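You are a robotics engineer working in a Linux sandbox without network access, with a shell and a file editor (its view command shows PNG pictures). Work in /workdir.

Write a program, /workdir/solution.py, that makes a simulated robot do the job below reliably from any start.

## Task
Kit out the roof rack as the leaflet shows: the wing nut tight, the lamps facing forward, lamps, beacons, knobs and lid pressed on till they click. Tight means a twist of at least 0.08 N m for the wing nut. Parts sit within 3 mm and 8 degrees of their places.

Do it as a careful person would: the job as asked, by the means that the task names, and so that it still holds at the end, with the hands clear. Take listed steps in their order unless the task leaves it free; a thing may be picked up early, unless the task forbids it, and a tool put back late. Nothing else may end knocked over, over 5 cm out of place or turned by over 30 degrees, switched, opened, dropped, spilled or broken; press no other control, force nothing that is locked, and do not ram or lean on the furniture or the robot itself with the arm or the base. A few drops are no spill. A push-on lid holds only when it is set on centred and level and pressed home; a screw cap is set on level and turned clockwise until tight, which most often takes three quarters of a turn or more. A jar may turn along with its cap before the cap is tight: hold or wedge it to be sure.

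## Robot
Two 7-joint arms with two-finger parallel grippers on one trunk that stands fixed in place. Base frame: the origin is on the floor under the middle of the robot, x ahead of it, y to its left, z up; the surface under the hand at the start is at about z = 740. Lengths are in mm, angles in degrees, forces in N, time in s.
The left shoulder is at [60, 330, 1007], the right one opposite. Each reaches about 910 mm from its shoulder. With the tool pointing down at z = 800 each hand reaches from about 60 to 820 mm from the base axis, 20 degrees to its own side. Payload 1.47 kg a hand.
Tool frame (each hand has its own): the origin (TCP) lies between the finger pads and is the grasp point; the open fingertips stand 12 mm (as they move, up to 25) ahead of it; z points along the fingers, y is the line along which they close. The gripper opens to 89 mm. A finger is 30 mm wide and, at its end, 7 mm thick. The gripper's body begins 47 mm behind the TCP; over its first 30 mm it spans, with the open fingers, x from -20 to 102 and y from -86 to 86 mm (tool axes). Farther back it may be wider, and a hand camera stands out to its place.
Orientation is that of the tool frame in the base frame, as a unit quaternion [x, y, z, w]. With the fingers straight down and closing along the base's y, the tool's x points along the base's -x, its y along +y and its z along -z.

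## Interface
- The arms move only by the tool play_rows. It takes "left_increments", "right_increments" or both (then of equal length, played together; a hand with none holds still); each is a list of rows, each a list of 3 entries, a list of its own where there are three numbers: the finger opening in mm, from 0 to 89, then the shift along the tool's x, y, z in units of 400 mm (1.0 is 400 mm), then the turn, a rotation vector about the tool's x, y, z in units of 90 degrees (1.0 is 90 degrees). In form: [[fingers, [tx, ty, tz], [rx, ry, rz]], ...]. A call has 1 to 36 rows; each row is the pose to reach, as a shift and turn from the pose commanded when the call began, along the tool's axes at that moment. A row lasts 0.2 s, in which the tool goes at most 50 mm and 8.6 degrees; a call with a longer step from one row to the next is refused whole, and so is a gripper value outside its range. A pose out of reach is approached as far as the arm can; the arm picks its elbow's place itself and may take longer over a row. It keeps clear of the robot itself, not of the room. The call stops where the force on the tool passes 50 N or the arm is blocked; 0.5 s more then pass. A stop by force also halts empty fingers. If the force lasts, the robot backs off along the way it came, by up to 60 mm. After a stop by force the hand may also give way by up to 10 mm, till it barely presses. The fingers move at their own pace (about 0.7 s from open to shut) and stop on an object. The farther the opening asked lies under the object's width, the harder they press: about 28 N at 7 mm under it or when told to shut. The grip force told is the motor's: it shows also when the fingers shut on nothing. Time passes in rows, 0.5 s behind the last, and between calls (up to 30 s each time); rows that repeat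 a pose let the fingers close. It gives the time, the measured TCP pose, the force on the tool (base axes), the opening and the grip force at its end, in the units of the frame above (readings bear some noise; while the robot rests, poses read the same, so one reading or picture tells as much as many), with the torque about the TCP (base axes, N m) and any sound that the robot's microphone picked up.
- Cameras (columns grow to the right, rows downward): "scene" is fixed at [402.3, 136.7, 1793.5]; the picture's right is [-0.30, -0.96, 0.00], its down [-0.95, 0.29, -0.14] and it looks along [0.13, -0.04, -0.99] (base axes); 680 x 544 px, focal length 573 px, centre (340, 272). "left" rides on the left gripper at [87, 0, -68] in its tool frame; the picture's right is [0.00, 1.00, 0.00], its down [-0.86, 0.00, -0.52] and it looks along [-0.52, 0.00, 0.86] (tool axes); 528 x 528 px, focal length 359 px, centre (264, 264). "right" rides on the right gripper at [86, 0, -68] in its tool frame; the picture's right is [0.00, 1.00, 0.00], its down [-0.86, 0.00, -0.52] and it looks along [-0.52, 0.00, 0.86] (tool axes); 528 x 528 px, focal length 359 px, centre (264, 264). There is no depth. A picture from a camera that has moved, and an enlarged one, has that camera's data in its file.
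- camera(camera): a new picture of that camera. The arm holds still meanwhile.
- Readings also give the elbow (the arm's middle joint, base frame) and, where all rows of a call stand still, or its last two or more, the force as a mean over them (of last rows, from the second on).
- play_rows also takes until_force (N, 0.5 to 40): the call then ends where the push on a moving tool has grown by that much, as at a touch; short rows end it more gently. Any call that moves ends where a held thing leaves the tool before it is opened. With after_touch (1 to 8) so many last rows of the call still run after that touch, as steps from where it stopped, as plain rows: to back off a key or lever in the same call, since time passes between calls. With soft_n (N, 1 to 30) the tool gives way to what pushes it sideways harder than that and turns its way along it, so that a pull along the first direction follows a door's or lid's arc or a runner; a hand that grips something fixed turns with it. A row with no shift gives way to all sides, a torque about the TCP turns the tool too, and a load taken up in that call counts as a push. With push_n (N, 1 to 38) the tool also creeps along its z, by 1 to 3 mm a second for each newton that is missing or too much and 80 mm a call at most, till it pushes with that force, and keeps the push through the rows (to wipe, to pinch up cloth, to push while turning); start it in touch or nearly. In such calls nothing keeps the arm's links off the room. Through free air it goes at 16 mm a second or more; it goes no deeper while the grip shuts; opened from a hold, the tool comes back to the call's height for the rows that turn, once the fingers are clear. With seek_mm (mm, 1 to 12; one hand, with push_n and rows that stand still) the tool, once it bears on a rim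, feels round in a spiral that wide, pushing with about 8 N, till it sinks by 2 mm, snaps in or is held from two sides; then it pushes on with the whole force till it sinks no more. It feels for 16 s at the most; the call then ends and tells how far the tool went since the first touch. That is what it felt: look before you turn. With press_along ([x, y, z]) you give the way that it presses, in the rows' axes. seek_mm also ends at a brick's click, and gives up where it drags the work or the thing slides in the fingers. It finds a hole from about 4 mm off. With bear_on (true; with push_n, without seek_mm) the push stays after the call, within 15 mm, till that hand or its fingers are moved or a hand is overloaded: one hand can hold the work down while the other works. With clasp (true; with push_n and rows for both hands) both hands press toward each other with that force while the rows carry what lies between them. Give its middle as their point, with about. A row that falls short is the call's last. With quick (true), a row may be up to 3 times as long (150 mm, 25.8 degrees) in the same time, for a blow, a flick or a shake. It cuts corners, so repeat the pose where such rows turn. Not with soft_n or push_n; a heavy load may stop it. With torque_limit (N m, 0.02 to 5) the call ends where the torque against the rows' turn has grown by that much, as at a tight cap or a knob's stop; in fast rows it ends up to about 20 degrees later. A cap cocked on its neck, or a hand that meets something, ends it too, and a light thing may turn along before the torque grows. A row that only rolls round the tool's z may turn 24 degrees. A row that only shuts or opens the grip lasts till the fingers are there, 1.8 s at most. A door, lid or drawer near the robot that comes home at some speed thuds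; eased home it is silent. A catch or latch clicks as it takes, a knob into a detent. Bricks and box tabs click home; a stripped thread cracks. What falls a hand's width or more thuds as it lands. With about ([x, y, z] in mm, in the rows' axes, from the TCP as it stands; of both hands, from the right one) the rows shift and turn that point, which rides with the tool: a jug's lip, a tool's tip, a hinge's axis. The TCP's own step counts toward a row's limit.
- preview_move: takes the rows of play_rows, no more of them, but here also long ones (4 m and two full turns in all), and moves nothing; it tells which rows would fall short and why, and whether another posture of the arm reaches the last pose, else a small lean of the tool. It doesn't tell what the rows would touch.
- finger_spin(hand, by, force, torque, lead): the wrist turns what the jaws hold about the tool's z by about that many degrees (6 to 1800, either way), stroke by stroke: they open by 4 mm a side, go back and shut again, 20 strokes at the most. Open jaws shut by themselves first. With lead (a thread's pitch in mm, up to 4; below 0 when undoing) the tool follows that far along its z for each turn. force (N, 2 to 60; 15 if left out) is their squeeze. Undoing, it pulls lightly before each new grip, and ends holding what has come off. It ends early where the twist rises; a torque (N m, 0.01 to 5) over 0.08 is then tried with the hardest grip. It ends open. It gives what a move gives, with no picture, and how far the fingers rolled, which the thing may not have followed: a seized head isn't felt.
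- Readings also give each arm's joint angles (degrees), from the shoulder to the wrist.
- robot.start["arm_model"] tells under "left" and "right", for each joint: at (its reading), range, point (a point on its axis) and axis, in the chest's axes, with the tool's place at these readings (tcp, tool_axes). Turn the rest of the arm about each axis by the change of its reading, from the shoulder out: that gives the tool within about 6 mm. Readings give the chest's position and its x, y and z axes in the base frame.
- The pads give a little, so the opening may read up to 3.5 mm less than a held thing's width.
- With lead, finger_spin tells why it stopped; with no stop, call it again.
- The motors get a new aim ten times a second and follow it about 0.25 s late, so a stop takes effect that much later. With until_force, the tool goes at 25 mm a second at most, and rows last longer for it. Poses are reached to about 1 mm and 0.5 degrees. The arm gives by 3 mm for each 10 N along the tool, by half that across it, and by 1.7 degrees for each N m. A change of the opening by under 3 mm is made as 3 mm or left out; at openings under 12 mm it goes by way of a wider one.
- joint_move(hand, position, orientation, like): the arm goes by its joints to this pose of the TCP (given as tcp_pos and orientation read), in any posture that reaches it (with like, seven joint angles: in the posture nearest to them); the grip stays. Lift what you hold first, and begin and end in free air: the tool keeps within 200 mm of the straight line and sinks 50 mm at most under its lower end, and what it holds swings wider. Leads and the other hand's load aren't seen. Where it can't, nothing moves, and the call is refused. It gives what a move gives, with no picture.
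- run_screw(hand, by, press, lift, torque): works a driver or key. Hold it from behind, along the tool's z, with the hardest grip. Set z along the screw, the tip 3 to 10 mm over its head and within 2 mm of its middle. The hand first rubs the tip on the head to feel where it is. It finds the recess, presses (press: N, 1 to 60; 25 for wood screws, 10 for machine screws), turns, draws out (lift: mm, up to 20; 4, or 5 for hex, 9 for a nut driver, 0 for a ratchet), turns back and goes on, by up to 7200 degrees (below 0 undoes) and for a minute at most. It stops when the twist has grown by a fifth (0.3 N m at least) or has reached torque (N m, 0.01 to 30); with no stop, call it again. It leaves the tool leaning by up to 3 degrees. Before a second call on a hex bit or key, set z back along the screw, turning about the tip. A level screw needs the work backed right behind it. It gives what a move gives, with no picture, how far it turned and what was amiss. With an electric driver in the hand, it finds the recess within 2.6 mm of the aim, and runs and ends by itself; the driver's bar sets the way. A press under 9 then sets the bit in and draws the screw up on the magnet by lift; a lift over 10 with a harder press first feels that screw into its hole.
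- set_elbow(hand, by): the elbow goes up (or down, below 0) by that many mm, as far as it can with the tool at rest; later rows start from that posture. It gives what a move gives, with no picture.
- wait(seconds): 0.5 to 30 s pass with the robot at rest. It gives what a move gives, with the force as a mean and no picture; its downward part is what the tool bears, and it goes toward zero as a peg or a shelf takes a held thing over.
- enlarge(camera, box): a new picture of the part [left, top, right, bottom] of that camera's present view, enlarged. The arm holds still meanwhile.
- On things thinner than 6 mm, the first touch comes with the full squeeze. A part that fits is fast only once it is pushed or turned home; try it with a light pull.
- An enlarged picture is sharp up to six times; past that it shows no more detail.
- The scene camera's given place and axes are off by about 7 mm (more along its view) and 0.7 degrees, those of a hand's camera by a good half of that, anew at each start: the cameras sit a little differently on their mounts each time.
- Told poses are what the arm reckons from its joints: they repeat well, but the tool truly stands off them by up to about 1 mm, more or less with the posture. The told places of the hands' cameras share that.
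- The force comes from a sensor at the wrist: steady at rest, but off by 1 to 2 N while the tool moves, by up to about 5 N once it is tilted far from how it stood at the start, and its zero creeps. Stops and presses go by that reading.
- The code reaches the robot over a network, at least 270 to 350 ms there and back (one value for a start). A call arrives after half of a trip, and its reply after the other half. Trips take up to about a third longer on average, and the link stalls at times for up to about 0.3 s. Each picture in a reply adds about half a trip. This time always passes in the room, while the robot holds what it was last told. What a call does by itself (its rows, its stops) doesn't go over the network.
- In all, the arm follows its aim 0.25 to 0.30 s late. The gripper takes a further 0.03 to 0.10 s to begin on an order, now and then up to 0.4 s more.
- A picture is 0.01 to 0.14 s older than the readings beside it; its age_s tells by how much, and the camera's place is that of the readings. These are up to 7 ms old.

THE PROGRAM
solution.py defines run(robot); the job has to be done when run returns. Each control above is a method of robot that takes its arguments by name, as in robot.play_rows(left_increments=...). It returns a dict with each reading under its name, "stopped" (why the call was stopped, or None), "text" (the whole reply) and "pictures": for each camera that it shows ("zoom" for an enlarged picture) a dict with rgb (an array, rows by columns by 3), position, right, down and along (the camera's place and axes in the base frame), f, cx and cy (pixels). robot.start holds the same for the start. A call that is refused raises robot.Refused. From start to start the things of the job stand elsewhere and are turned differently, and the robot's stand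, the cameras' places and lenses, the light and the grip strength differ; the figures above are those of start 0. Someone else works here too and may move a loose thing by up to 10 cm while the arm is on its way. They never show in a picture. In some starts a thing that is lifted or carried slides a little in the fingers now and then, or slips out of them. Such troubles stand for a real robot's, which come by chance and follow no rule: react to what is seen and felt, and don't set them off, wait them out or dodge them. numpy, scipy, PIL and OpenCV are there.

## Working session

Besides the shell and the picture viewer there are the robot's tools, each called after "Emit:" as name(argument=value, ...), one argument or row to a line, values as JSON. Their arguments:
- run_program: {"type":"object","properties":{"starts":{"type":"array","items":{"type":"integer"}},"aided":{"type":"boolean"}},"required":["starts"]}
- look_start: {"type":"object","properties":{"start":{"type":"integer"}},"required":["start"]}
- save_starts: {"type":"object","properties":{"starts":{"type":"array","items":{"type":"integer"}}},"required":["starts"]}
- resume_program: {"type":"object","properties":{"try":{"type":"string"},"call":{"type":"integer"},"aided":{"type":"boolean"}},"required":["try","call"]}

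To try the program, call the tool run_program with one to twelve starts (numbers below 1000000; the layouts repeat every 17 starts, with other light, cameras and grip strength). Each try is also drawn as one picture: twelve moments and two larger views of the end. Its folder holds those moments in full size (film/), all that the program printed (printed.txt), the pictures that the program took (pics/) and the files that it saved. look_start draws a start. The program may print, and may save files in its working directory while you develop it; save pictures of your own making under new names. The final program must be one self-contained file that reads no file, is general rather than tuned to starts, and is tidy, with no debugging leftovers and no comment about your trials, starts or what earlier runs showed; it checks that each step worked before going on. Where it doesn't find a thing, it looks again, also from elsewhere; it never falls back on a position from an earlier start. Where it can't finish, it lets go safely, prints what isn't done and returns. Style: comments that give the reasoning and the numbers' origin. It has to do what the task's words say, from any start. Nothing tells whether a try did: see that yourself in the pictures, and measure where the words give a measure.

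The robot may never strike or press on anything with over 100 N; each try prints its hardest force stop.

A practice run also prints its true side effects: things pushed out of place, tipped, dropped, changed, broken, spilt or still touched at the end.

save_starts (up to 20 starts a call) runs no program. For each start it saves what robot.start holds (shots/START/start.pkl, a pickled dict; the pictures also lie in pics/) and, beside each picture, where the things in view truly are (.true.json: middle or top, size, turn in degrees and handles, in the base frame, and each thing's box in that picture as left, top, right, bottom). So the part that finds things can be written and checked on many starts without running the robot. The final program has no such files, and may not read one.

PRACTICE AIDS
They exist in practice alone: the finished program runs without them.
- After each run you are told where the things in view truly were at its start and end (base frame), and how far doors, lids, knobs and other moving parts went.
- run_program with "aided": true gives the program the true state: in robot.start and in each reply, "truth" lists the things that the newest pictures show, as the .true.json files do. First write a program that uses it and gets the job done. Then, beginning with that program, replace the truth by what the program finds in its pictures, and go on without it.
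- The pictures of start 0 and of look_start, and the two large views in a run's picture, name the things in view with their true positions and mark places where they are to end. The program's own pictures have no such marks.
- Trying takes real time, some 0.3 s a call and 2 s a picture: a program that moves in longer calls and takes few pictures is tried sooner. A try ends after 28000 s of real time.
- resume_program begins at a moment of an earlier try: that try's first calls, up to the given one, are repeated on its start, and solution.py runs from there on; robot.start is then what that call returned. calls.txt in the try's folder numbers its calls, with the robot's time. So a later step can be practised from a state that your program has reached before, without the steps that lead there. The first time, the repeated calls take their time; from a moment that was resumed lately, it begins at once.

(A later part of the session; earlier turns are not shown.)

```bash
cd /workdir; cat src/c_vision.py src/d_scene.py
```

```text
# ---------------------------------------------------------------------------------------------
# Pictures, and fitting shapes to their edges.
# ---------------------------------------------------------------------------------------------

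class Lens:
    """What has been learnt about one hand's camera: its true place on the hand, and its grey."""

    def __init__(self):
        self.mount, self.grey = MOUNT, np.full(3, 110.0)


class View:
    """One picture of a hand camera."""

    def __init__(self, picture, lens, gap):
        axes = Rotation.from_matrix(np.array([picture[k] for k in ('right', 'down', 'along')]).T)
        self.tool = pose(axes.as_matrix(), picture['position']) @ inverse(MOUNT)
        self.rgb, self.lens, self.gap = picture['rgb'], lens, gap
        self.f, self.centre = picture['f'], np.array([picture['cx'], picture['cy']])
        self.size = np.array(self.rgb.shape[1::-1])
        self.smooth = cv2.GaussianBlur(self.rgb.astype('f4'), (0, 0), 0.6)
        self.jaws = hull_planes(jaw_pieces(gap))
        self.scores = None

    @property
    def pose(self):
        return self.tool @ self.lens.mount

    def project(self, points):
        """Pixels of points that are given in the camera's frame."""
        return self.centre + self.f * points[..., :2] / np.maximum(points[..., 2:], 1)

    def pixels(self, points):
        return self.project(moved(inverse(self.pose), points))

    def behind_jaws(self, points):
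        """Which points, given in the camera's frame, the fingers hide."""
        return hidden(self.jaws, moved(self.lens.mount, points), self.lens.mount[:3, 3], 1.0)

    def edges(self, shape, T, reach, veiled):
        """Searches across each edge sample of a shape, posed in the camera's frame, for the
        three strongest edges within reach (mm). An edge counts in full from a contrast of
        5 % a pixel on, so that a hard shadow cannot outweigh the faint edge of a dark thing."""
        index = shape.showing(inverse(T)[:3, 3])
        points = moved(T, shape.points[index])
        scale = self.f / np.maximum(points[:, 2], 1)
        uv = self.project(points)
        tangent = self.project(moved(T, shape.points[index] + shape.along[index])) - uv
        keep = (uv > 3).all(1) & (uv < self.size - 3).all(1) & (np.linalg.norm(tangent, axis=1) > 0.3 * scale)
        keep[keep] = ~veiled(points[keep])
        if not keep.any():
            return None
        index, uv, scale, tangent = index[keep], uv[keep], scale[keep], unit(tangent[keep])
        normal = tangent[:, ::-1] * [1, -1]
        span = reach * np.median(scale) + 2
        step = max(0.5, span / 24)
        across = np.arange(-np.ceil(span / step), np.ceil(span / step) + 1) * step
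        profile = 0
        for along in -1.5, -0.5, 0.5, 1.5:
            at = (uv + along * max(1, step) * tangent - 0.5)[:, None] + across[:, None] * normal[:, None]
            profile = profile + cv2.remap(self.smooth, at.astype('f4'), None, cv2.INTER_LINEAR,
                                          borderMode=cv2.BORDER_REPLICATE) / 4
        slope = np.linalg.norm(ndimage.gaussian_filter1d(profile, 1.3, 1, 1, mode='nearest'), axis=2)
        light = ndimage.uniform_filter1d(profile.mean(2), 9, 1, mode='nearest')[:, 1:-1]
        a, b, c = slope[:, :-2], slope[:, 1:-1], slope[:, 2:]
        contrast = np.where((b > a) & (b >= c), b / (light + 20), 0)
        peak = across[1:-1] + step / 2 * (a - c) / np.minimum(a - 2 * b + c, -1e-6)
        best = np.argsort(-contrast, 1)[:, :3]
        contrast = np.take_along_axis(contrast, best, 1)
        return dict(index=index, uv=uv, normal=normal / scale[:, None], scale=scale,
                    offset=np.take_along_axis(peak, best, 1) / scale[:, None],
                    strength=np.minimum(contrast / 0.05, 1) * (contrast > 0.008), weight=shape.weight[index])


def fit_edges(sights, place, spread, reaches, slide=False):
    """Finds the numbers x for which shapes, posed by place(x), lie on the edges in their pictures.

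    A sight is (view, shape, veiled), and place(x) gives each shape's pose in its camera's frame.
    spread says how far each number is likely to lie from zero; reaches, how far to search in
    each round (mm). With slide, the first round begins with the best of a grid of the first
    three numbers. Returns x, the edge samples found and those sought, a sum for each sight."""
    x, prior = np.zeros(len(spread)), 1 / np.square(spread)
    for reach in reaches:
        poses = place(x)
        nudged = [place(x + 0.02 * e) for e in np.eye(len(x))]
        rows = []
        for k, (view, shape, veiled) in enumerate(sights):
            found = view.edges(shape, poses[k], reach, veiled)
            if found is not None:
                stack = np.array([T[k] for T in nudged])
                points = shape.points[found['index']] @ stack[:, :3, :3].transpose(0, 2, 1) + stack[:, None, :3, 3]
                rate = np.sum((view.project(points) - found['uv']) * found['normal'], 2).T / 0.02
                rows.append([rate, found['offset'], found['strength'], found['weight'], found['scale'],
                             np.full(len(rate), k)])
        if not rows:
            return x, np.zeros(len(sights)), np.zeros(len(sights))
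        rate, offset, strength, weight, scale, owner = map(np.concatenate, zip(*rows))
        blur = 0.7 / scale[:, None]

        def match(change, width):
            trust = strength * np.exp(-0.5 * np.square((offset - (rate @ change)[:, None]) / np.maximum(width, blur)))
            pick = np.arange(len(trust)), trust.argmax(1)
            return offset[pick], trust[pick] * weight

        change, widest = np.zeros(len(x)), reach / 1.5
        if slide:
            steps = np.linspace(-reach, reach, 9) * 0.85
            grid = np.pad(list(itertools.product(steps, steps, steps[::2])), ((0, 0), (0, len(x) - 3)))
            change = max(grid, key=lambda g: match(g, reach / 7)[1].sum())
            widest, slide = reach / 5, False
        for width in np.geomspace(widest, widest / 2.5, 5):
            target, trust = match(change, width)
            # Neighbouring samples err alike, so each is taken to be good to 0.4 mm plus its blur.
            firm = rate.T * trust / (0.4 ** 2 + blur[:, 0] ** 2)
            change = np.linalg.solve(firm @ rate + np.diag(prior), firm @ target - prior * x)
        x = x + change
    return x, np.bincount(owner, match(change, widest / 2)[1], len(sights)), np.bincount(owner, weight, len(sights))


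def finger_sights(views):
    sights = [(view, FINGER, lambda points: np.zeros(len(points), bool)) for view in views for _ in range(2)]
    return sights, [T for view in views for T in finger_poses(view.gap)]


def find_fingers(views):
    """A first place of the camera on the hand, from the fingers in its pictures.
    The task puts the camera's error at about 4 mm and 0.4 degrees."""
    sights, fingers = finger_sights(views)
    x, _, _ = fit_edges(sights, lambda x: [inverse(MOUNT @ nudge(x)) @ T for T in fingers],
                        [4] * 3 + [0.3] * 3, (8, 1.5, 0.8), slide=True)
    return MOUNT @ nudge(x)


def fit_rack(views, rack, spread, reaches, slide=False):
    """Fits the rack's pose alone. Returns it and the share of its edges found."""
    x, found, sought = fit_edges([(view, RACK, view.behind_jaws) for view in views],
                                 lambda x: [inverse(view.pose) @ rack @ nudge(x) for view in views], spread, reaches, slide)
    return rack @ nudge(x), found.sum() / max(sought.sum(), 1)


def deck_colour(views, rack):
    """The colour of the bare part of the deck."""
    points, colours = moved(rack, box(np.arange(5, 105, 5), np.arange(-30, 70, 5), [0])), []
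    for view in views:
        uv = view.pixels(points).astype(int)
        seen = (uv >= 0).all(1) & (uv < view.size).all(1) & ~view.behind_jaws(moved(inverse(view.pose), points))
        colours.append(view.smooth[uv[seen, 1], uv[seen, 0]])
    return np.median(np.vstack(colours), 0)


def calibrate(views, rack_views, rack, height_spread):
    """Fits the camera's place on the hand and the rack's pose together. The fingers fix where the
    camera sits; the rack, seen from several sides, fixes which way it looks. Each picture may be
    off by the arm's own error of about 0.5 mm. Returns both and the share of the rack's edges found."""
    sights, fingers = finger_sights(views)
    sights += [(view, RACK, view.behind_jaws) for view in rack_views]
    first = views[0].lens.mount

    def place(x):
        to_camera = inverse(first @ nudge(x[6:12]))
        return ([to_camera @ T for T in fingers]
                + [to_camera @ inverse(view.tool @ nudge(error)) @ rack @ nudge(x[:6])
                   for view, error in zip(rack_views, x[12:].reshape(-1, 6))])

    spread = [9, 9, height_spread, 0.15, 0.15, 3] + [3] * 3 + [0.5] * 3 + ([0.4] * 3 + [0.08] * 3) * len(rack_views)
    x, found, sought = fit_edges(sights, place, spread, (2, 1.2, 0.8, 0.6))
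    n = len(fingers)
    return first @ nudge(x[6:12]), rack @ nudge(x[:6]), found[n:].sum() / max(sought[n:].sum(), 1)


# ---------------------------------------------------------------------------------------------
# The scene: where the rack, the leaflet and the parts are, and how high everything stands.
# ---------------------------------------------------------------------------------------------

LOG = []  # DEV
class Part:
    def __init__(self, kind):
        self.kind = kind
        self.pose = None     # None while it is not known, or in a hand
        self.left_at = None  # where it was last known to be
        self.doubted = False
        self.place = None    # its pose in the rack's frame, once it has been put there

    @property
    def middle(self):
        return moved(self.pose, self.kind.shape.middle)

    def pieces(self):
        return [moved(self.pose, piece) for piece in self.kind.shape.pieces]


class Relief:
    """The height of the topmost surface over each square millimetre round the rack."""
    HALF = 640

    def __init__(self, centre, heights):
        self.centre, self.heights = centre, heights

    def copy(self):
        return Relief(self.centre, self.heights.copy())

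    def cells(self, points):
        return np.clip((points[..., :2] - self.centre + self.HALF + 0.5).astype(np.int32), 0, 2 * self.HALF - 1)

    def at(self, points):
        cells = self.cells(points)
        return self.heights[cells[..., 0], cells[..., 1]]

    def add(self, pieces):
        for piece, planes in zip(pieces, hull_planes(pieces)):
            cells = self.cells(piece)
            low, high = cells.min(0), cells.max(0) + 1
            inside = np.zeros(high - low, 'u1')
            cv2.fillConvexPoly(inside, cv2.convexHull(np.ascontiguousarray((cells - low)[:, ::-1])), 1)
            xy = np.argwhere(inside) + low
            roofs = planes[planes[:, 2] > 0.3]
            tops = -((xy + self.centre - self.HALF) @ roofs[:, :2].T + roofs[:, 3]) / roofs[:, 2]
            top = tops.min(1, initial=piece[:, 2].max())
            self.heights[tuple(xy.T)] = np.maximum(self.heights[tuple(xy.T)], top)
        return self

    def widened(self, radius):
        return Relief(self.centre, cv2.dilate(self.heights, disc(radius)))


def disc(radius):
    n = int(np.ceil(radius))
    return (np.hypot(*np.mgrid[-n:n + 1, -n:n + 1]) <= radius + 0.3).astype('u1')


def colour_scores(rgb):
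    """For each colour of the kit, how surely each pixel has it, from -1 to 1.

    rgb is taken relative to the deck's grey. In the log ratios red/green (a) and green/blue (b),
    board and table lie on the line from grey to (0.35, 0.7), in light and shade alike; the
    borders run midway between that line and the colours measured on the parts."""
    red, light, blue = np.moveaxis(np.log(rgb), -1, 0)
    a, b = red - light, light - blue
    tint, least = np.hypot(a, b), np.minimum
    margins = dict(red=least(a - 0.6, 0.55 * a - b),
                   orange=least(a - 0.5, b - 0.5 * a),
                   yellow=least(b - 0.6 - 0.5 * a, 0.65 - a),
                   green=least(-0.05 - a, b + 0.75 * a),
                   teal=least(-0.25 - a, least(-0.75 * a - b, b - 0.47 * a)),
                   blue=least(-0.2 - b, 0.47 * a - b),
                   black=least(-0.35 - light, np.maximum(0.3 - tint, least(-1.7 - light, 0.55 - tint))),
                   white=least(light + 0.3, 0.22 - tint))
    return {name: np.clip(margin / 0.1, -1, 1).astype('f4') for name, margin in margins.items()}, light


def paint(canvas, outlines, value=1):
    """Fills the convex outline round each set of pixels."""
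    for uv in outlines:
        corners = np.clip((uv - 0.5) * 16, -2e5, 2e5).astype(np.int32)
        cv2.fillConvexPoly(canvas, cv2.convexHull(corners), value, shift=4)
    return canvas


def cover(view, pieces, grow=0):
    """The pixels that convex pieces, given in the base frame, take up in a picture."""
    outlines = []
    for piece in pieces:
        points = moved(inverse(view.pose), piece)
        front, back = points[points[:, 2] > 15], points[points[:, 2] <= 15]
        cuts = [a + (b - a) * (a[2] - 15) / (a[2] - b[2]) for a in front for b in back]
        if len(front):
            outlines.append(view.project(np.vstack([front] + cuts)))
    return cv2.dilate(paint(np.zeros(view.rgb.shape[:2], 'u1'), outlines), disc(grow)) > 0


def plan_view(views, maps, frame, xs, ys, height):
    """Lays the pictures' maps flat on a level plane: their sum there, and how many saw each point."""
    points = moved(frame, np.stack(np.broadcast_arrays(xs[:, None], ys[None], height), -1))
    total, count = 0, 0
    for view, values in zip(views, maps):
        at = (view.pixels(points) - 0.5).astype('f4')
        seen = cv2.remap(values, at, None, cv2.INTER_LINEAR, borderValue=np.nan)
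        total, count = total + np.nan_to_num(seen), count + ~np.isnan(seen)
    return total, count


def greyness(view):
    """1 where a picture is grey and -1 where it is wooden. The log ratio of red to blue is 0 to 0.25
    for grey, with the cameras' colour casts, and 0.6 to 1 for the wood."""
    grey = np.clip((0.42 - np.log((view.smooth[..., 0] + 4) / (view.smooth[..., 2] + 4))) / 0.15, -1, 1)
    return np.where(cover(view, [moved(view.tool, piece) for piece in jaw_pieces(view.gap)], 25), np.nan, grey)


def find_grey_on_wood(views, frame, xs, ys, height, pattern, yaws):
    """Where a pattern of grey (1) and wooden (-1) areas fits best: its pose, and the fit up to 1."""
    total, count = plan_view(views, [greyness(view) for view in views], frame, xs, ys, height)
    grey = (total / np.maximum(count, 1)).astype('f4')
    offsets = np.arange(-80, 81) * (xs[1] - xs[0])
    best = -1, None
    for yaw in yaws:
        local = moved(turn(Z, -yaw), np.stack(np.broadcast_arrays(offsets[:, None], offsets[None], 0), -1))
        signs = pattern(local[..., 0], local[..., 1])
        kernel = np.where(signs > 0, 0.5 / np.sum(signs > 0), 0) - np.where(signs < 0, 0.5 / np.sum(signs < 0), 0)
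        fit = cv2.filter2D(grey, -1, kernel.astype('f4'), borderType=cv2.BORDER_CONSTANT)
        i, j = np.unravel_index(fit.argmax(), fit.shape)
        if fit[i, j] > best[0]:
            best = fit[i, j], frame @ shift(xs[i], ys[j], height) @ turn(Z, yaw)
    return best[1], best[0]


def find_rack(views, table):
    """The rack is a grey oblong with the wooden board all round it. Returns its pose or None."""
    def pattern(x, y):
        beyond = np.maximum(np.abs(x) - 135, np.abs(y) - 85)
        return 1 * (beyond < 0) * (beyond > -30) - 1 * (beyond > 6) * (beyond < 36)

    rack, fit = find_grey_on_wood(views, np.eye(4), np.arange(250, 1000, 3.), np.arange(-450, 450, 3.),
                                  table - TABLE, pattern, np.arange(-30, 31, 3))
    return rack if fit > 0.5 else None


def find_leaflet(views, rack):
    """The leaflet's white lower edge meets the brown table behind the board."""
    def pattern(x, y):
        sheet = (x > 0) * (x < 14) * (np.abs(y) < 208)
        return 1 * sheet - 1 * (x > -14) * (x < 10) * (np.abs(y) < 236) * ((x < 0) | (np.abs(y) > 214))

    leaflet, fit = find_grey_on_wood(views, rack, np.arange(150, 320, 3.), np.arange(-330, 330, 3.), TABLE,
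                                     pattern, np.arange(-10, 11))
    if fit < 0.3:
        return None
    # Its ends show better higher up, in the plane of the sheet.
    ys = np.arange(-330, 330, 3.)
    total, count = plan_view(views, [greyness(view) for view in views], leaflet @ turn(Y, -61), np.arange(5, 90, 5.), ys, 0)
    grey = np.convolve(total.sum(0) / np.maximum(count.sum(0), 1), np.repeat([-1, 1, 0, 1, -1], [6, 6, 127, 6, 6]), 'same')
    return leaflet @ shift(0, ys[grey.argmax()], 0)


class Scene:
    def __init__(self, rack, leaflet):
        self.rack = rack
        self.table = rack[2, 3] + TABLE
        self.leaflet = [] if leaflet is None else [moved(leaflet, LEAFLET)]
        self.parts = [Part(kind) for kind in KIT]
        self.ground = Relief(rack[:2, 3], np.full((2 * Relief.HALF,) * 2, self.table, 'f4'))
        self.ground.add(self.on_rack([box(BOARD_X, BOARD_Y, (TABLE, BOARD)), DECK] + FIXTURES[:2]))
        self.fixed = self.ground.copy().add(self.on_rack(RACK.pieces + FIXTURES) + self.leaflet)

    def on_rack(self, pieces):
        return [moved(self.rack, piece) for piece in pieces]

    def others(self, part):
        return [other for other in self.parts if other is not part and other.pose is not None]

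    def relief(self, without=None):
        return self.fixed.copy().add([piece for other in self.others(without) for piece in other.pieces()])

    def colours(self, view):
        """The colour scores of a picture, with nan where the background could pass for the colour."""
        if view.scores is None:
            scores, light = colour_scores((view.smooth + 4) / (view.lens.grey + 4))
            # Pixels to the millimetre, on the table in the middle of the picture.
            scale = view.f * max(-view.pose[2, 2], 0.5) / (view.pose[2, 3] - self.table)
            # A coloured face in deep shade looks black, which speaks neither for nor against its colour.
            shade = np.minimum(scores['black'], (-1.2 - light) * 4).clip(-1, 0)
            scores = {name: np.maximum(score, shade) for name, score in scores.items()}
            # On the deck and the next tables all is grey: black is what is much darker than its
            # surroundings, and white what is brighter than the deck.
            deck = cover(view, self.on_rack([DECK[DECK[:, 2] == 0]]))
            pale = deck | cover(view, self.on_rack([box((-900, 900), (s * TABLE_SIDE, s * 900), [TABLE]) for s in (1, -1)]))
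            around = cv2.morphologyEx(light, cv2.MORPH_CLOSE, np.ones((int(17 * scale) * 2 + 1,) * 2))
            black = np.minimum(scores['black'], np.where(pale, np.maximum(around - 0.55, -1.2) - light, 1) * 6).clip(-1, 1)
            # The dark gaps between the tables are narrower than any part.
            gaps = cover(view, self.on_rack([box((-300, 600), (s * (TABLE_SIDE - 6), s * (TABLE_SIDE + 6)), [TABLE])
                                             for s in (1, -1)]), 2)
            black = np.where(gaps, cv2.morphologyEx(black, cv2.MORPH_OPEN, disc(min(3.5 * scale, 20))), black)
            # The floor and the rack's sides and fittings are dark. Blur eats a pixel of each black patch.
            dark = cover(view, self.on_rack([box((-900, TABLE_FRONT + 2), (-900, 900), [TABLE])] + RACK.pieces), 3)
            dark |= cover(view, self.on_rack([DECK]), 4) & ~deck
            scores['black'] = np.where(dark, np.nan, cv2.dilate(black.astype('f4'), disc(1.2)))
            scores['white'] = np.minimum(scores['white'], np.where(dark | pale, (light - 0.4).clip(0) * 8, 1))
            blind = cover(view, [moved(view.tool, p) for p in jaw_pieces(view.gap)] + self.leaflet, 4)
            view.scores = {name: np.where(blind, np.nan, score).astype('f4') for name, score in scores.items()}
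        return view.scores

    def unclaimed(self, view, part):
        """The scores of a part's colours, with nan where a known other part shows."""
        taken = cover(view, [piece for other in self.others(part) for piece in other.pieces()
                             if other.place is None or part.place is None], 4)
        scores = dict(self.colours(view))
        scores['pale'] = scores['white'].clip(0) - 0.5 * scores[part.kind.colours[0]].clip(0)
        return {name: np.where(taken, np.nan, scores[name]) for name in set(part.kind.colours)}

    def veil(self, view, part):
        """A test of which points, in the camera's frame, the fingers or other parts hide."""
        planes = hull_planes([piece for other in self.others(part) for piece in other.pieces()])
        return lambda points: view.behind_jaws(points) | hidden(planes, moved(view.pose, points), view.pose[:3, 3], -0.3)

    def search(self, part, views, wrong=()):
        """Looks for a part all over the table. Returns the find, or None."""
        kind = part.kind
        xs, ys = np.arange(TABLE_FRONT - 10, 330, 2.), np.arange(-440, 440, 2.)
        maps = [self.unclaimed(view, part)[kind.colours[0]].clip(0) for view in views]
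        heights = [h for h in (TABLE + 8, BOARD + 8, BOARD + 20, 12, 26) if h < kind.height + 5]
        plans = [plan_view(views, maps, self.rack, xs, ys, height) for height in heights]
        heat = np.array([cv2.GaussianBlur(total / (count + 0.5), (0, 0), min(kind.shape.radius, kind.holds[0].width) / 4)
                         for total, count in plans])
        for x, y, _ in moved(inverse(self.rack), np.reshape(wrong, (-1, 3))):
            heat[:, np.hypot((xs - x)[:, None], ys - y) < kind.shape.radius + 8] = 0
        best = None
        for _ in range(4):
            k, i, j = np.unravel_index(heat.argmax(), heat.shape)
            if heat[k, i, j] < 0.05:
                break
            heat[:, np.hypot((xs - xs[i])[:, None], ys - ys[j]) < kind.shape.radius + 12] = 0
            found = Finder(self, part, views, moved(self.rack, np.array([xs[i], ys[j], heights[k]]))).best()
            if found: LOG.append((kind.name,found))  # DEV
            if found and (best is None or found.colour > best.colour):
                best = found
            if best and best.colour > SURE:
                break
        best = best if best and best.colour > POSSIBLE else None
        part.pose = best.pose if best else None
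        return best
```

```bash
cd /workdir; cat src/e_finder.py src/f_arm.py
```

```text
# ---------------------------------------------------------------------------------------------
# Finding how a part lies: first by its coloured outline, then by its edges.
# ---------------------------------------------------------------------------------------------

# A find has a pose, its colour match and share of edges found, both up to 1, and its evidence.
Find = collections.namedtuple('Find', 'pose colour edges evidence')
POSSIBLE, LIKELY, SURE = 0.15, 0.35, 0.6


class Window:
    """The colour scores round one spot of a picture, scaled so that the part is 36 pixels long."""
    PART, PLAY = 24, 14

    def __init__(self, view, scores, kind, spot):
        self.view, self.kind, self.to_camera = view, kind, inverse(view.pose)
        spot = moved(self.to_camera, spot)
        # Off the picture's middle, a thing is drawn out by the slant of its ray.
        self.zoom = 18 / (kind.shape.radius * view.f / spot[2] * np.linalg.norm(spot) / spot[2])
        self.origin, self.names = view.project(spot), sorted(scores)
        self.reach = self.PART + self.PLAY + int(200 / kind.shape.radius)
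        offsets = (np.arange(2 * self.reach) + 0.5 - self.reach) / self.zoom
        at = (np.stack(np.meshgrid(offsets, offsets), -1) + self.origin - 0.5).astype('f4')
        stack = np.dstack([scores[name] for name in self.names])
        known = cv2.remap(np.isfinite(stack).astype('f4'), at, None, cv2.INTER_LINEAR)
        stack = cv2.GaussianBlur(np.nan_to_num(stack), (0, 0), max(0.4 / self.zoom, 0.3))
        # Closing the maps covers glints, slots and treads.
        stack = cv2.morphologyEx(cv2.remap(stack, at, None, cv2.INTER_LINEAR), cv2.MORPH_CLOSE, disc(2))
        self.scores, self.known = (m.reshape(at.shape[:2] + (-1,)) for m in (stack, known))
        self.shown = self.known[self.reach - 14:self.reach + 14, self.reach - 14:self.reach + 14].max(2).mean()

    def pixels(self, points):
        return (self.view.project(moved(self.to_camera, points)) - self.origin) * self.zoom

    def draw(self, T):
        """The part's colours as they would show, round its middle."""
        shape, eye = self.kind.shape, moved(inverse(T), self.view.pose[:3, 3])
        uv = self.pixels(moved(T, shape.corners)) - self.pixels(moved(T, shape.middle)) + self.PART
        canvas = np.zeros((2 * self.PART, 2 * self.PART), 'u1')
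        for k in np.argsort(-np.linalg.norm(shape.centres - eye, axis=1)):
            paint(canvas, [uv[shape.starts[k]:shape.starts[k + 1]]], self.names.index(self.kind.colours[k]) + 1)
        return (canvas[..., None] == np.arange(1, len(self.names) + 1)).astype('f4')

    def corner(self, middles):
        """Where the drawing's corner falls when the part's middle is at these points."""
        return np.clip(np.round(self.pixels(middles)).astype(int) + self.reach - self.PART,
                       0, 2 * (self.reach - self.PART))

    def match(self, T):
        """The sums of the scores within the part's outline and in a band round it, and the area seen."""
        drawing = self.draw(T)
        x, y = self.corner(moved(T, self.kind.shape.middle))
        scores, known = (m[y:y + 2 * self.PART, x:x + 2 * self.PART] for m in (self.scores, self.known))
        band = cv2.dilate(drawing.sum(2), disc(5)) - cv2.dilate(drawing.sum(2), disc(1))
        spill = np.sum(band * scores[..., self.names.index(self.kind.colours[0])].clip(0))
        # Along an outline the colours are mixed, so only the core of each patch counts.
        core = cv2.erode(drawing, disc(1.2)).reshape(drawing.shape) * [name != 'pale' for name in self.names]
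        return np.array([np.sum(core * scores), spill, np.sum(core * known), np.sum(core)])


class Finder:
    """Finds a part near a spot in the pictures that show that spot best."""

    def __init__(self, scene, part, views, spot):
        self.scene, self.part, self.kind, self.spot = scene, part, part.kind, spot
        views = [view for view in views if np.all(np.abs(view.pixels(spot) / view.size - 0.5) < 0.5)]
        windows = [Window(view, scene.unclaimed(view, part), part.kind, spot) for view in views]
        self.windows = sorted((w for w in windows if w.shown > 0.4), key=lambda w: w.zoom / w.shown ** 3)[:3]
        self.sights = [(w.view, self.kind.shape, scene.veil(w.view, part)) for w in self.windows]

    def agreement(self, T):
        """How well the colours bear a pose out, up to 1, and how many pictures' worth of it was seen."""
        inside, spill, seen, whole = sum((window.match(T) for window in self.windows), np.zeros(4))
        return (inside - spill) / max(seen, 1), seen / max(whole, 1) * len(self.windows)

    def outline_matches(self):
        """The poses whose outlines match best: every way of resting at every yaw, then tilted from
        the best of these, as a part may lie over the board's edge."""
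        shape = self.kind.shape
        steps = np.linspace(-1, 1, 31) * (12 + shape.radius * 0.4)
        xy = box(self.spot[0] + steps, self.spot[1] + steps, [0])
        around = self.scene.ground.at(box(self.spot[0] + steps * 2, self.spot[1] + steps * 2, [0]))
        levels = np.unique(np.round(around - self.scene.table)) + self.scene.table
        feet = np.vstack([xy + level * Z for level in levels])
        # One picture cannot tell the height, so the level right under the part is favoured a little.
        favour = -4 * np.minimum(np.abs(self.scene.ground.at(feet) - feet[:, 2]), 9) / 9

        def place(R):
            rise = -moved(R, shape.corners - shape.middle)[:, 2].min()
            middles, total = feet + rise * Z, favour
            T = shift(middles[len(xy) // 2]) @ R @ shift(-shape.middle)
            for window in self.windows:
                x, y = window.corner(middles).T
                total = total + cv2.matchTemplate(window.scores, window.draw(T), cv2.TM_CCORR)[y, x]
            return total.max(), R, shift(middles[total.argmax()]) @ R @ shift(-shape.middle)

        starts = []
        for rest in self.kind.rests:
            period = 360 if abs(rest[2]) < 1 else 360 // self.kind.fold if self.kind.fold else 1
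            tries = [place(turn(Z, yaw) @ swing(rest, Z)) for yaw in range(0, period, 15)]
            starts += [t for k, t in enumerate(tries) if t[0] >= max(tries[k - 1][0], tries[(k + 1) % len(tries)][0])]
        starts.sort(key=lambda t: -t[0])
        poses = []
        for start in starts[:5]:
            if start[0] < 0.6 * starts[0][0]:
                break
            climbed = start
            for step in 12, 12, 12, 6, 6, 3:
                tries = [place(turn(axis, sign * step) @ climbed[1]) for axis in (X, Y, Z) for sign in (1, -1)]
                climbed = max([climbed] + tries, key=lambda t: t[0])
            poses.append(climbed[2])
            if angle_between(start[1][2, :3], climbed[1][2, :3]) > 5:
                poses.append(start[2])
        return poses

    def refine(self, T, spread, reaches, axes=np.eye(3), loose=0.3, slide=False):
        """Fits a pose to the edges. It shifts and turns about its middle, by the given spread
        along these axes; each picture may be off by the arm's own error."""
        pivot = pose(axes, moved(T, self.kind.shape.middle))
        cameras = [w.to_camera for w in self.windows]

        def place(x):
            return [shift(*error, 0) @ camera @ pivot @ nudge(x[:6]) @ inverse(pivot) @ T
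                    for camera, error in zip(cameras, x[6:].reshape(-1, 2))]

        x, found, sought = fit_edges(self.sights, place, list(spread) + [loose] * 2 * len(cameras), reaches, slide)
        T = pivot @ nudge(x[:6]) @ inverse(pivot) @ T
        colour, seen = self.agreement(T)
        # Evidence weighs poses against each other: edges found count for one, edges missed against it.
        evidence = found.sum() - 0.4 * sought.sum() + colour * seen * 6 * self.kind.shape.radius
        edges = found.sum() / max(sought.sum(), 1)
        return Find(T, colour * min(1, seen / 0.6) * min(1, edges / 0.6), edges, evidence)

    def settle(self, found):
        """A part that lies within 6 degrees of a way of resting is taken to lie just so, if the edges agree."""
        up = found.pose[2, :3]
        rests = self.kind.rests + [unit(up * [1, 1, 0] + 1e-6 * X)] * self.kind.rolls
        rest = min(rests, key=lambda r: angle_between(r, up))
        if angle_between(rest, up) < 6:
            level = about(moved(found.pose, self.kind.shape.middle), swing(found.pose[:3, :3] @ rest, Z)) @ found.pose
            level = self.refine(level, [1, 1, 1, 0.01, 0.01, 3], (1, 0.6))
            if level.edges > found.edges - 0.05:
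                return level
        return found

    def follow(self, T):
        """Corrects a pose that is known to a millimetre or two."""
        return self.settle(self.refine(T, [2, 2, 1.5, 4, 4, 6], (2.5, 1.2, 0.7))) if self.windows else None

    def best(self, expected=None):
        if not self.windows:
            return None
        finds = [self.follow(T) for T in self.outline_matches() + ([] if expected is None else [expected])]
        return max(finds, key=lambda found: found.evidence, default=None)

    def confirm(self, T):
        """Corrects a pose by one more picture, which cannot tell the height. None if the part has gone."""
        if self.windows:
            found = self.refine(T, [1.5, 1.5, 0.2, 0.3, 0.3, 1.5], (2, 1, 0.6), loose=0.01)
            if found.colour > POSSIBLE and found.edges > 0.3:
                return found
        return None

    def in_hand(self, tool, held):
        """Corrects the pose of a held part, which can slide and turn only along the pads."""
        return self.refine(tool @ held, [1, 0.3, 1, 0.5, 2, 0.5], (2, 1, 0.6), tool[:3, :3], loose=0.01)


# ---------------------------------------------------------------------------------------------
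# The arms: what they can reach, what they would touch, and how they are moved.
# ---------------------------------------------------------------------------------------------

class Stuck(Exception):
    """A step cannot go on as planned."""


class Chain:
    """The joints of one arm, from the model that the robot tells. Angles in radians."""

    def __init__(self, model, chest):
        self.rest = np.radians(model['at'])
        self.low, self.high = np.radians(model['range']).T
        self.axes = unit(np.array(model['axis']) @ chest[:3, :3].T)
        self.points = moved(chest, np.array(model['point']))
        self.tool = chest @ pose(Rotation.from_matrix(np.array(model['tool_axes']).T).as_matrix(), model['tcp'])
        self.shoulder = self.points[0]

    def forward(self, joints):
        """For rows of joint angles: the tool's pose, and a point on each axis and its direction."""
        n = len(joints)
        R, p = np.tile(np.eye(3), (n, 1, 1)), np.zeros((n, 3))
        points, axes = np.empty((2, n, 7, 3))
        sin, cos = np.sin(joints - self.rest), np.cos(joints - self.rest)
        for j, (point, axis) in enumerate(zip(self.points, self.axes)):
            points[:, j], axes[:, j], K = R @ point + p, R @ axis, np.cross(np.eye(3), axis)
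            R = R @ (np.eye(3) + sin[:, j, None, None] * K + (1 - cos[:, j, None, None]) * (K @ K))
            p = points[:, j] - R @ point
        return poses(R, p) @ self.tool, points, axes

    def solve(self, goals, seed=None, rounds=24):
        """Joint angles for tool poses, by damped least squares with the elbow drawn upward.
        Returns them, whether each pose is reached, and the points on the axes."""
        joints = np.array(np.broadcast_to(self.rest if seed is None else seed, (len(goals), 7)))
        for k in range(rounds + 1):
            T, points, axes = self.forward(joints)
            off = Rotation.from_matrix(goals[:, :3, :3] @ T[:, :3, :3].transpose(0, 2, 1)).as_rotvec()
            miss = np.hstack([(goals[:, :3, 3] - T[:, :3, 3]) / 300, off])
            if k == rounds:
                return joints, np.linalg.norm(miss, axis=1) < 0.006, points
            rates = np.concatenate([np.cross(axes, T[:, None, :3, 3] - points) / 300, axes], 2)
            J = rates.transpose(0, 2, 1)
            drift = joints * [0, 0, -0.2, 0, 0, 0, 0] * (k < rounds - 5)
            step = drift + (rates @ np.linalg.solve(J @ rates + 1e-3 * np.eye(6), miss[..., None] - J @ drift[..., None]))[..., 0]
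            joints += step / np.maximum(1, np.abs(step).max(1, keepdims=True) / 0.5)
            joints[:, 6] = (joints[:, 6] + np.pi) % (2 * np.pi) - np.pi
            joints[:, :6] = np.clip(joints[:, :6], self.low[:6], self.high[:6])

    def strain(self, goals, room):
        """A price for each tool pose, infinite where it is out of reach or the arm would touch
        something. The robot picks its own elbow, so the joints keep well off their limits: the
        elbow is straight at 23 degrees, the wrist at 0, and past 130 the camera meets the forearm."""
        joints, reached, points = self.solve(goals)
        elbow, roll, wrist, spin = np.degrees(joints[:, 3:]).T
        margins = np.array([(elbow - 46) / 25, (160 - elbow) / 15, (wrist - 14) / 20, (128 - wrist) / 20,
                            (115 - np.abs(roll)) / 30, (163 - np.abs(spin)) / 15, (points[:, 5, 0] - 170) / 60])
        links = np.stack([points[:, 6], points[:, 5], (points[:, 5] + points[:, 3]) / 2], 1)
        fine = reached & (margins > 0).all(0) & (links[..., 2] - 70 > room.wide.at(links)).all(1)
        return np.where(fine, 4 * np.square(1 - margins.clip(0, 1)).sum(0), np.inf)


def skin(pieces, spacing):
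    """Points all over the faces of convex pieces, about that far apart."""
    points = []
    for piece in pieces:
        for a, b, c in piece[ConvexHull(piece).simplices]:
            n = int(np.ceil(2 * max(np.linalg.norm([b - a, c - a, c - b], axis=1)) / spacing))
            s, t = (np.argwhere(np.add.outer(np.arange(n + 1), np.arange(n + 1)) <= n) / n).T
            points.append(a + s[:, None] * (b - a) + t[:, None] * (c - a))
    points = np.vstack(list(pieces) + points)
    return points[np.unique(np.round(points / spacing), axis=0, return_index=True)[1]]


@functools.cache
def hand_points(width, opening):
    """Points on the hand while it closes from an opening to a width: those on the rims of the
    fingers, which come close to things, and those on all the rest."""
    def rim(half, top, tip, ys):
        down, across = np.arange(tip, top, -3), np.linspace(-half, half, int(half / 1.5) + 1)
        return [box((-half, half), ys, down), box(across, ys, [tip])]

    tip, outer = fingertip(width), opening / 2 + 7
    plate = np.linspace(width / 2 + 1, outer, int((outer - width / 2) / 3) + 1)
    finger = np.vstack(rim(15, tip - 42, tip, plate) + rim(8, tip - 42, tip - 8, [outer + 3.5, outer + 7]))
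    return np.vstack([finger, finger * [1, -1, 1]]), skin(jaw_pieces(opening)[2::3] + BODY_PIECES, 14)


class Room:
    """The heights of everything but one part, widened by several margins."""

    def __init__(self, scene, without=None):
        relief = scene.relief(without).add(scene.on_rack(NEXT_DOOR))
        self.tight, self.loose, self.roomy = (relief.widened(radius) for radius in (1.5, 4.5, 12))
        self.wide = Relief(relief.centre, cv2.dilate(relief.heights, np.ones((121, 121))))

    @staticmethod
    def headroom(relief, tools, points):
        """How far the points, carried by each tool pose, stay over the heights."""
        batches = np.array_split(tools.astype('f4'), len(tools) // 500 + 1)
        carried = (points.astype('f4') @ T[:, :3, :3].transpose(0, 2, 1) + T[:, None, :3, 3] for T in batches)
        return np.concatenate([(p[..., 2] - relief.at(p)).min(1) for p in carried])

    def crowding(self, tools, width, opening):
        """A price for how near the hand comes to things, infinite where it might touch. Parts and
        heights are known to about 0.5 mm, so the fingers keep 1 mm off and the rest 6 mm."""
        fingers, rest = hand_points(width, opening)
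        price = np.full(len(tools), np.inf)
        free = np.nonzero(self.headroom(self.tight, tools, fingers[::9]) > 1)[0]
        free = free[self.headroom(self.roomy, tools[free], rest) > 6]
        tools = tools[free]
        # Jaws that do not close level come in on a slant.
        gap = np.minimum(*(self.headroom(self.tight, backed_off(tools, way), fingers) for way in (0, 14)))
        near = self.headroom(self.loose, tools, fingers) < 0
        price[free] = np.where(gap > 1, 4 / np.maximum(gap, 1) + 3 * near, np.inf)
        return price


def backed_off(tools, way):
    """Tool poses moved by that way along the steepest line between the pads."""
    closing = tools[..., :3, 1]
    result = tools.copy()
    result[..., :3, 3] += way * unit(Z - closing[..., 2:] * closing)
    return result


def paced(path, mm, degrees=7.6):
    """Poses along a path, no more than that far apart. A row may go 50 mm and 8.6 degrees."""
    turns = Rotation.from_matrix(path[:, :3, :3])
    effort = np.maximum(np.linalg.norm(np.diff(path[:, :3, 3], axis=0), axis=1) / mm,
                        np.degrees((turns[:-1].inv() * turns[1:]).magnitude()) / degrees)
    done = np.concatenate([[0], np.cumsum(effort + 1e-6)])
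    at = np.linspace(0, done[-1], int(np.ceil(done[-1])) + 1)[1:]
    return poses(Slerp(done, turns)(at).as_matrix(), np.stack([np.interp(at, done, p) for p in path[:, :3, 3].T], 1))


class Arm:
    """One arm with its hand and camera."""

    def __init__(self, robot, side):
        self.robot, self.side, self.lens = robot, side, Lens()
        start = robot.start
        chest = pose(Rotation.from_matrix(np.array(start['chest axes']).T).as_matrix(), start['chest position'])
        self.chain = Chain(start['arm_model'][side], chest)
        self.whole = start['pictures'][side]
        self.opening = 89    # as last asked for
        self.load = None     # the part in the hand, and its pose in the tool's frame
        self.rack = None     # the rack's pose as this arm reckons it
        self.heard = ''
        self.read(start)

    def read(self, reply):
        def reading(name):
            return np.array(reply[f'{self.side}_{name}'])

        self.tool = pose(Rotation.from_quat(reading('orientation')).as_matrix(), reading('tcp_pos'))
        self.joints, self.gap = np.radians(reading('joint angles')), float(reading('finger_gap'))
        self.force, self.torque = reading('contact_force'), reading('wrist_torque')
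        self.heard += reply['text']
        trace(self, reply)  # DEV
        return reply['stopped']

    def play(self, path, opening=None, **options):
        """Plays a row for each tool pose of the path. Returns why it ended early, or None."""
        self.opening = self.opening if opening is None else float(np.clip(opening, 0, 89))
        path = np.array(path)
        while len(path):
            steps = inverse(self.tool) @ path[:36]
            turns = rotation_vector(steps)
            # A rotation vector cannot say more than half a turn.
            count = len(list(itertools.takewhile(lambda v: np.linalg.norm(v) < 170, turns)))
            rows = [[self.opening, list(T[:3, 3] / 400), list(v / 90)] for T, v in zip(steps[:count], turns)]
            try:
                stopped = self.read(self.robot.play_rows(**{self.side + '_increments': rows}, **options))
            except self.robot.Refused as refusal:
                raise Stuck(f'a move was refused: {refusal}')
            off = inverse(path[count - 1]) @ self.tool
            if stopped or not options and max(np.linalg.norm(off[:3, 3]) / 12, np.linalg.norm(rotation_vector(off)) / 4) > 1:
                return stopped or 'out of reach'
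            path = path[count:]
        return None

    def move(self, goal, mm=25, opening=None, **options):
        """Goes straight to a pose, by so many mm a row."""
        return self.play(paced(np.array([self.tool, goal]), mm), opening, **options)

    def grip(self, opening):
        self.play([self.tool], opening)

    def route(self, goal, room):
        """A path to a pose that keeps 15 mm over everything. The hand turns as it would if all
        joints went evenly, so no joint is wound past its end. Where the straight way is out of
        reach, the path bows toward a place where the arm is at ease."""
        end, reached, _ = self.chain.solve(goal[None])
        share = np.linspace(0, 1, 41)[:, None]
        blend = self.joints + share * (end - self.joints)
        points = np.vstack([p[::3] for p in hand_points(round(self.gap), 89)]
                           + ([moved(self.load[1], self.load[0].kind.shape.corners)] if self.load else []))
        line = self.tool[:3, 3] + share * (goal[:3, 3] - self.tool[:3, 3])
        ease = self.chain.shoulder * [1, 0.6, 1] + [420, 0, -60]
        for bow in (0, 0.3, 0.6, 1) if reached[0] else ():
            path = poses(self.chain.forward(blend)[0][:, :3, :3], line + bow * np.sin(np.pi * share) * (ease - line))
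            path[0], path[-1] = self.tool, goal
            lift = (15 - room.headroom(room.roomy, path, points)).clip(0)
            lift = ndimage.maximum_filter1d(lift, 5)
            # Rise first and sink last, with no dips between.
            height = path[:, 2, 3] + lift
            path[:, 2, 3] = np.minimum(np.maximum.accumulate(height), np.maximum.accumulate(height[::-1])[::-1])
            joints, fine, _ = self.chain.solve(path, blend)
            if fine.all() and np.abs(np.diff(joints, axis=0)).max() < 0.6 and joints[:, 3].min() > np.radians(34):
                return np.concatenate([[self.tool], path, [goal]]), end[0]
        return None, end[0]

    def travel(self, goal, room, opening=None):
        """Goes to a pose through free air."""
        path, joints = self.route(goal, room)
        stopped = 'out of reach' if path is None else self.play(paced(path, 40), opening)
        if stopped == 'out of reach':
            # The robot finds its own way by the joints, but that may sag by 50 mm and swings wide.
            high = pose(goal[:3, :3], [*goal[:2, 3], max(goal[2, 3], self.chain.shoulder[2] - 60)])
            self.move(shift(0, 0, max(high[2, 3] - self.tool[2, 3], 0)) @ self.tool, 40, opening)
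            try:
                stopped = self.read(self.robot.joint_move(
                    hand=self.side, position=list(high[:3, 3]), like=list(np.degrees(joints)),
                    orientation=list(Rotation.from_matrix(goal[:3, :3]).as_quat()))) or self.move(goal, 40)
            except self.robot.Refused as refusal:
                stopped = str(refusal)
        if stopped:
            raise Stuck(f'the {self.side} arm did not get there: {stopped}')

    def picture(self, points=None, margin=0):
        """A whole picture, or an enlarged one of these points with a margin in mm."""
        if points is None:
            picture = self.robot.camera(camera=self.side)['pictures'][self.side]
        else:
            points, f = moved(inverse(self.tool @ self.lens.mount), points), self.whole['f']
            uv = [self.whole['cx'], self.whole['cy']] + f * points[:, :2] / points[:, 2:]
            size = len(self.whole['rgb'])
            # Pictures are sharp up to six times.
            side = int(np.clip(np.ptp(uv, axis=0).max() + 2 * margin * f / points[:, 2].mean(), size / 6, size))
            left, top = (int(c) for c in np.clip((uv.min(0) + uv.max(0) - side) / 2, 0, size - side))
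            picture = self.robot.enlarge(camera=self.side, box=[left, top, left + side, top + side])['pictures']['zoom']
        view = View(picture, self.lens, self.gap)
        # The camera's place is told more finely than the tool's, and after the arm has settled.
        self.tool = view.tool
        keep(self, view, picture)  # DEV
        return view
```

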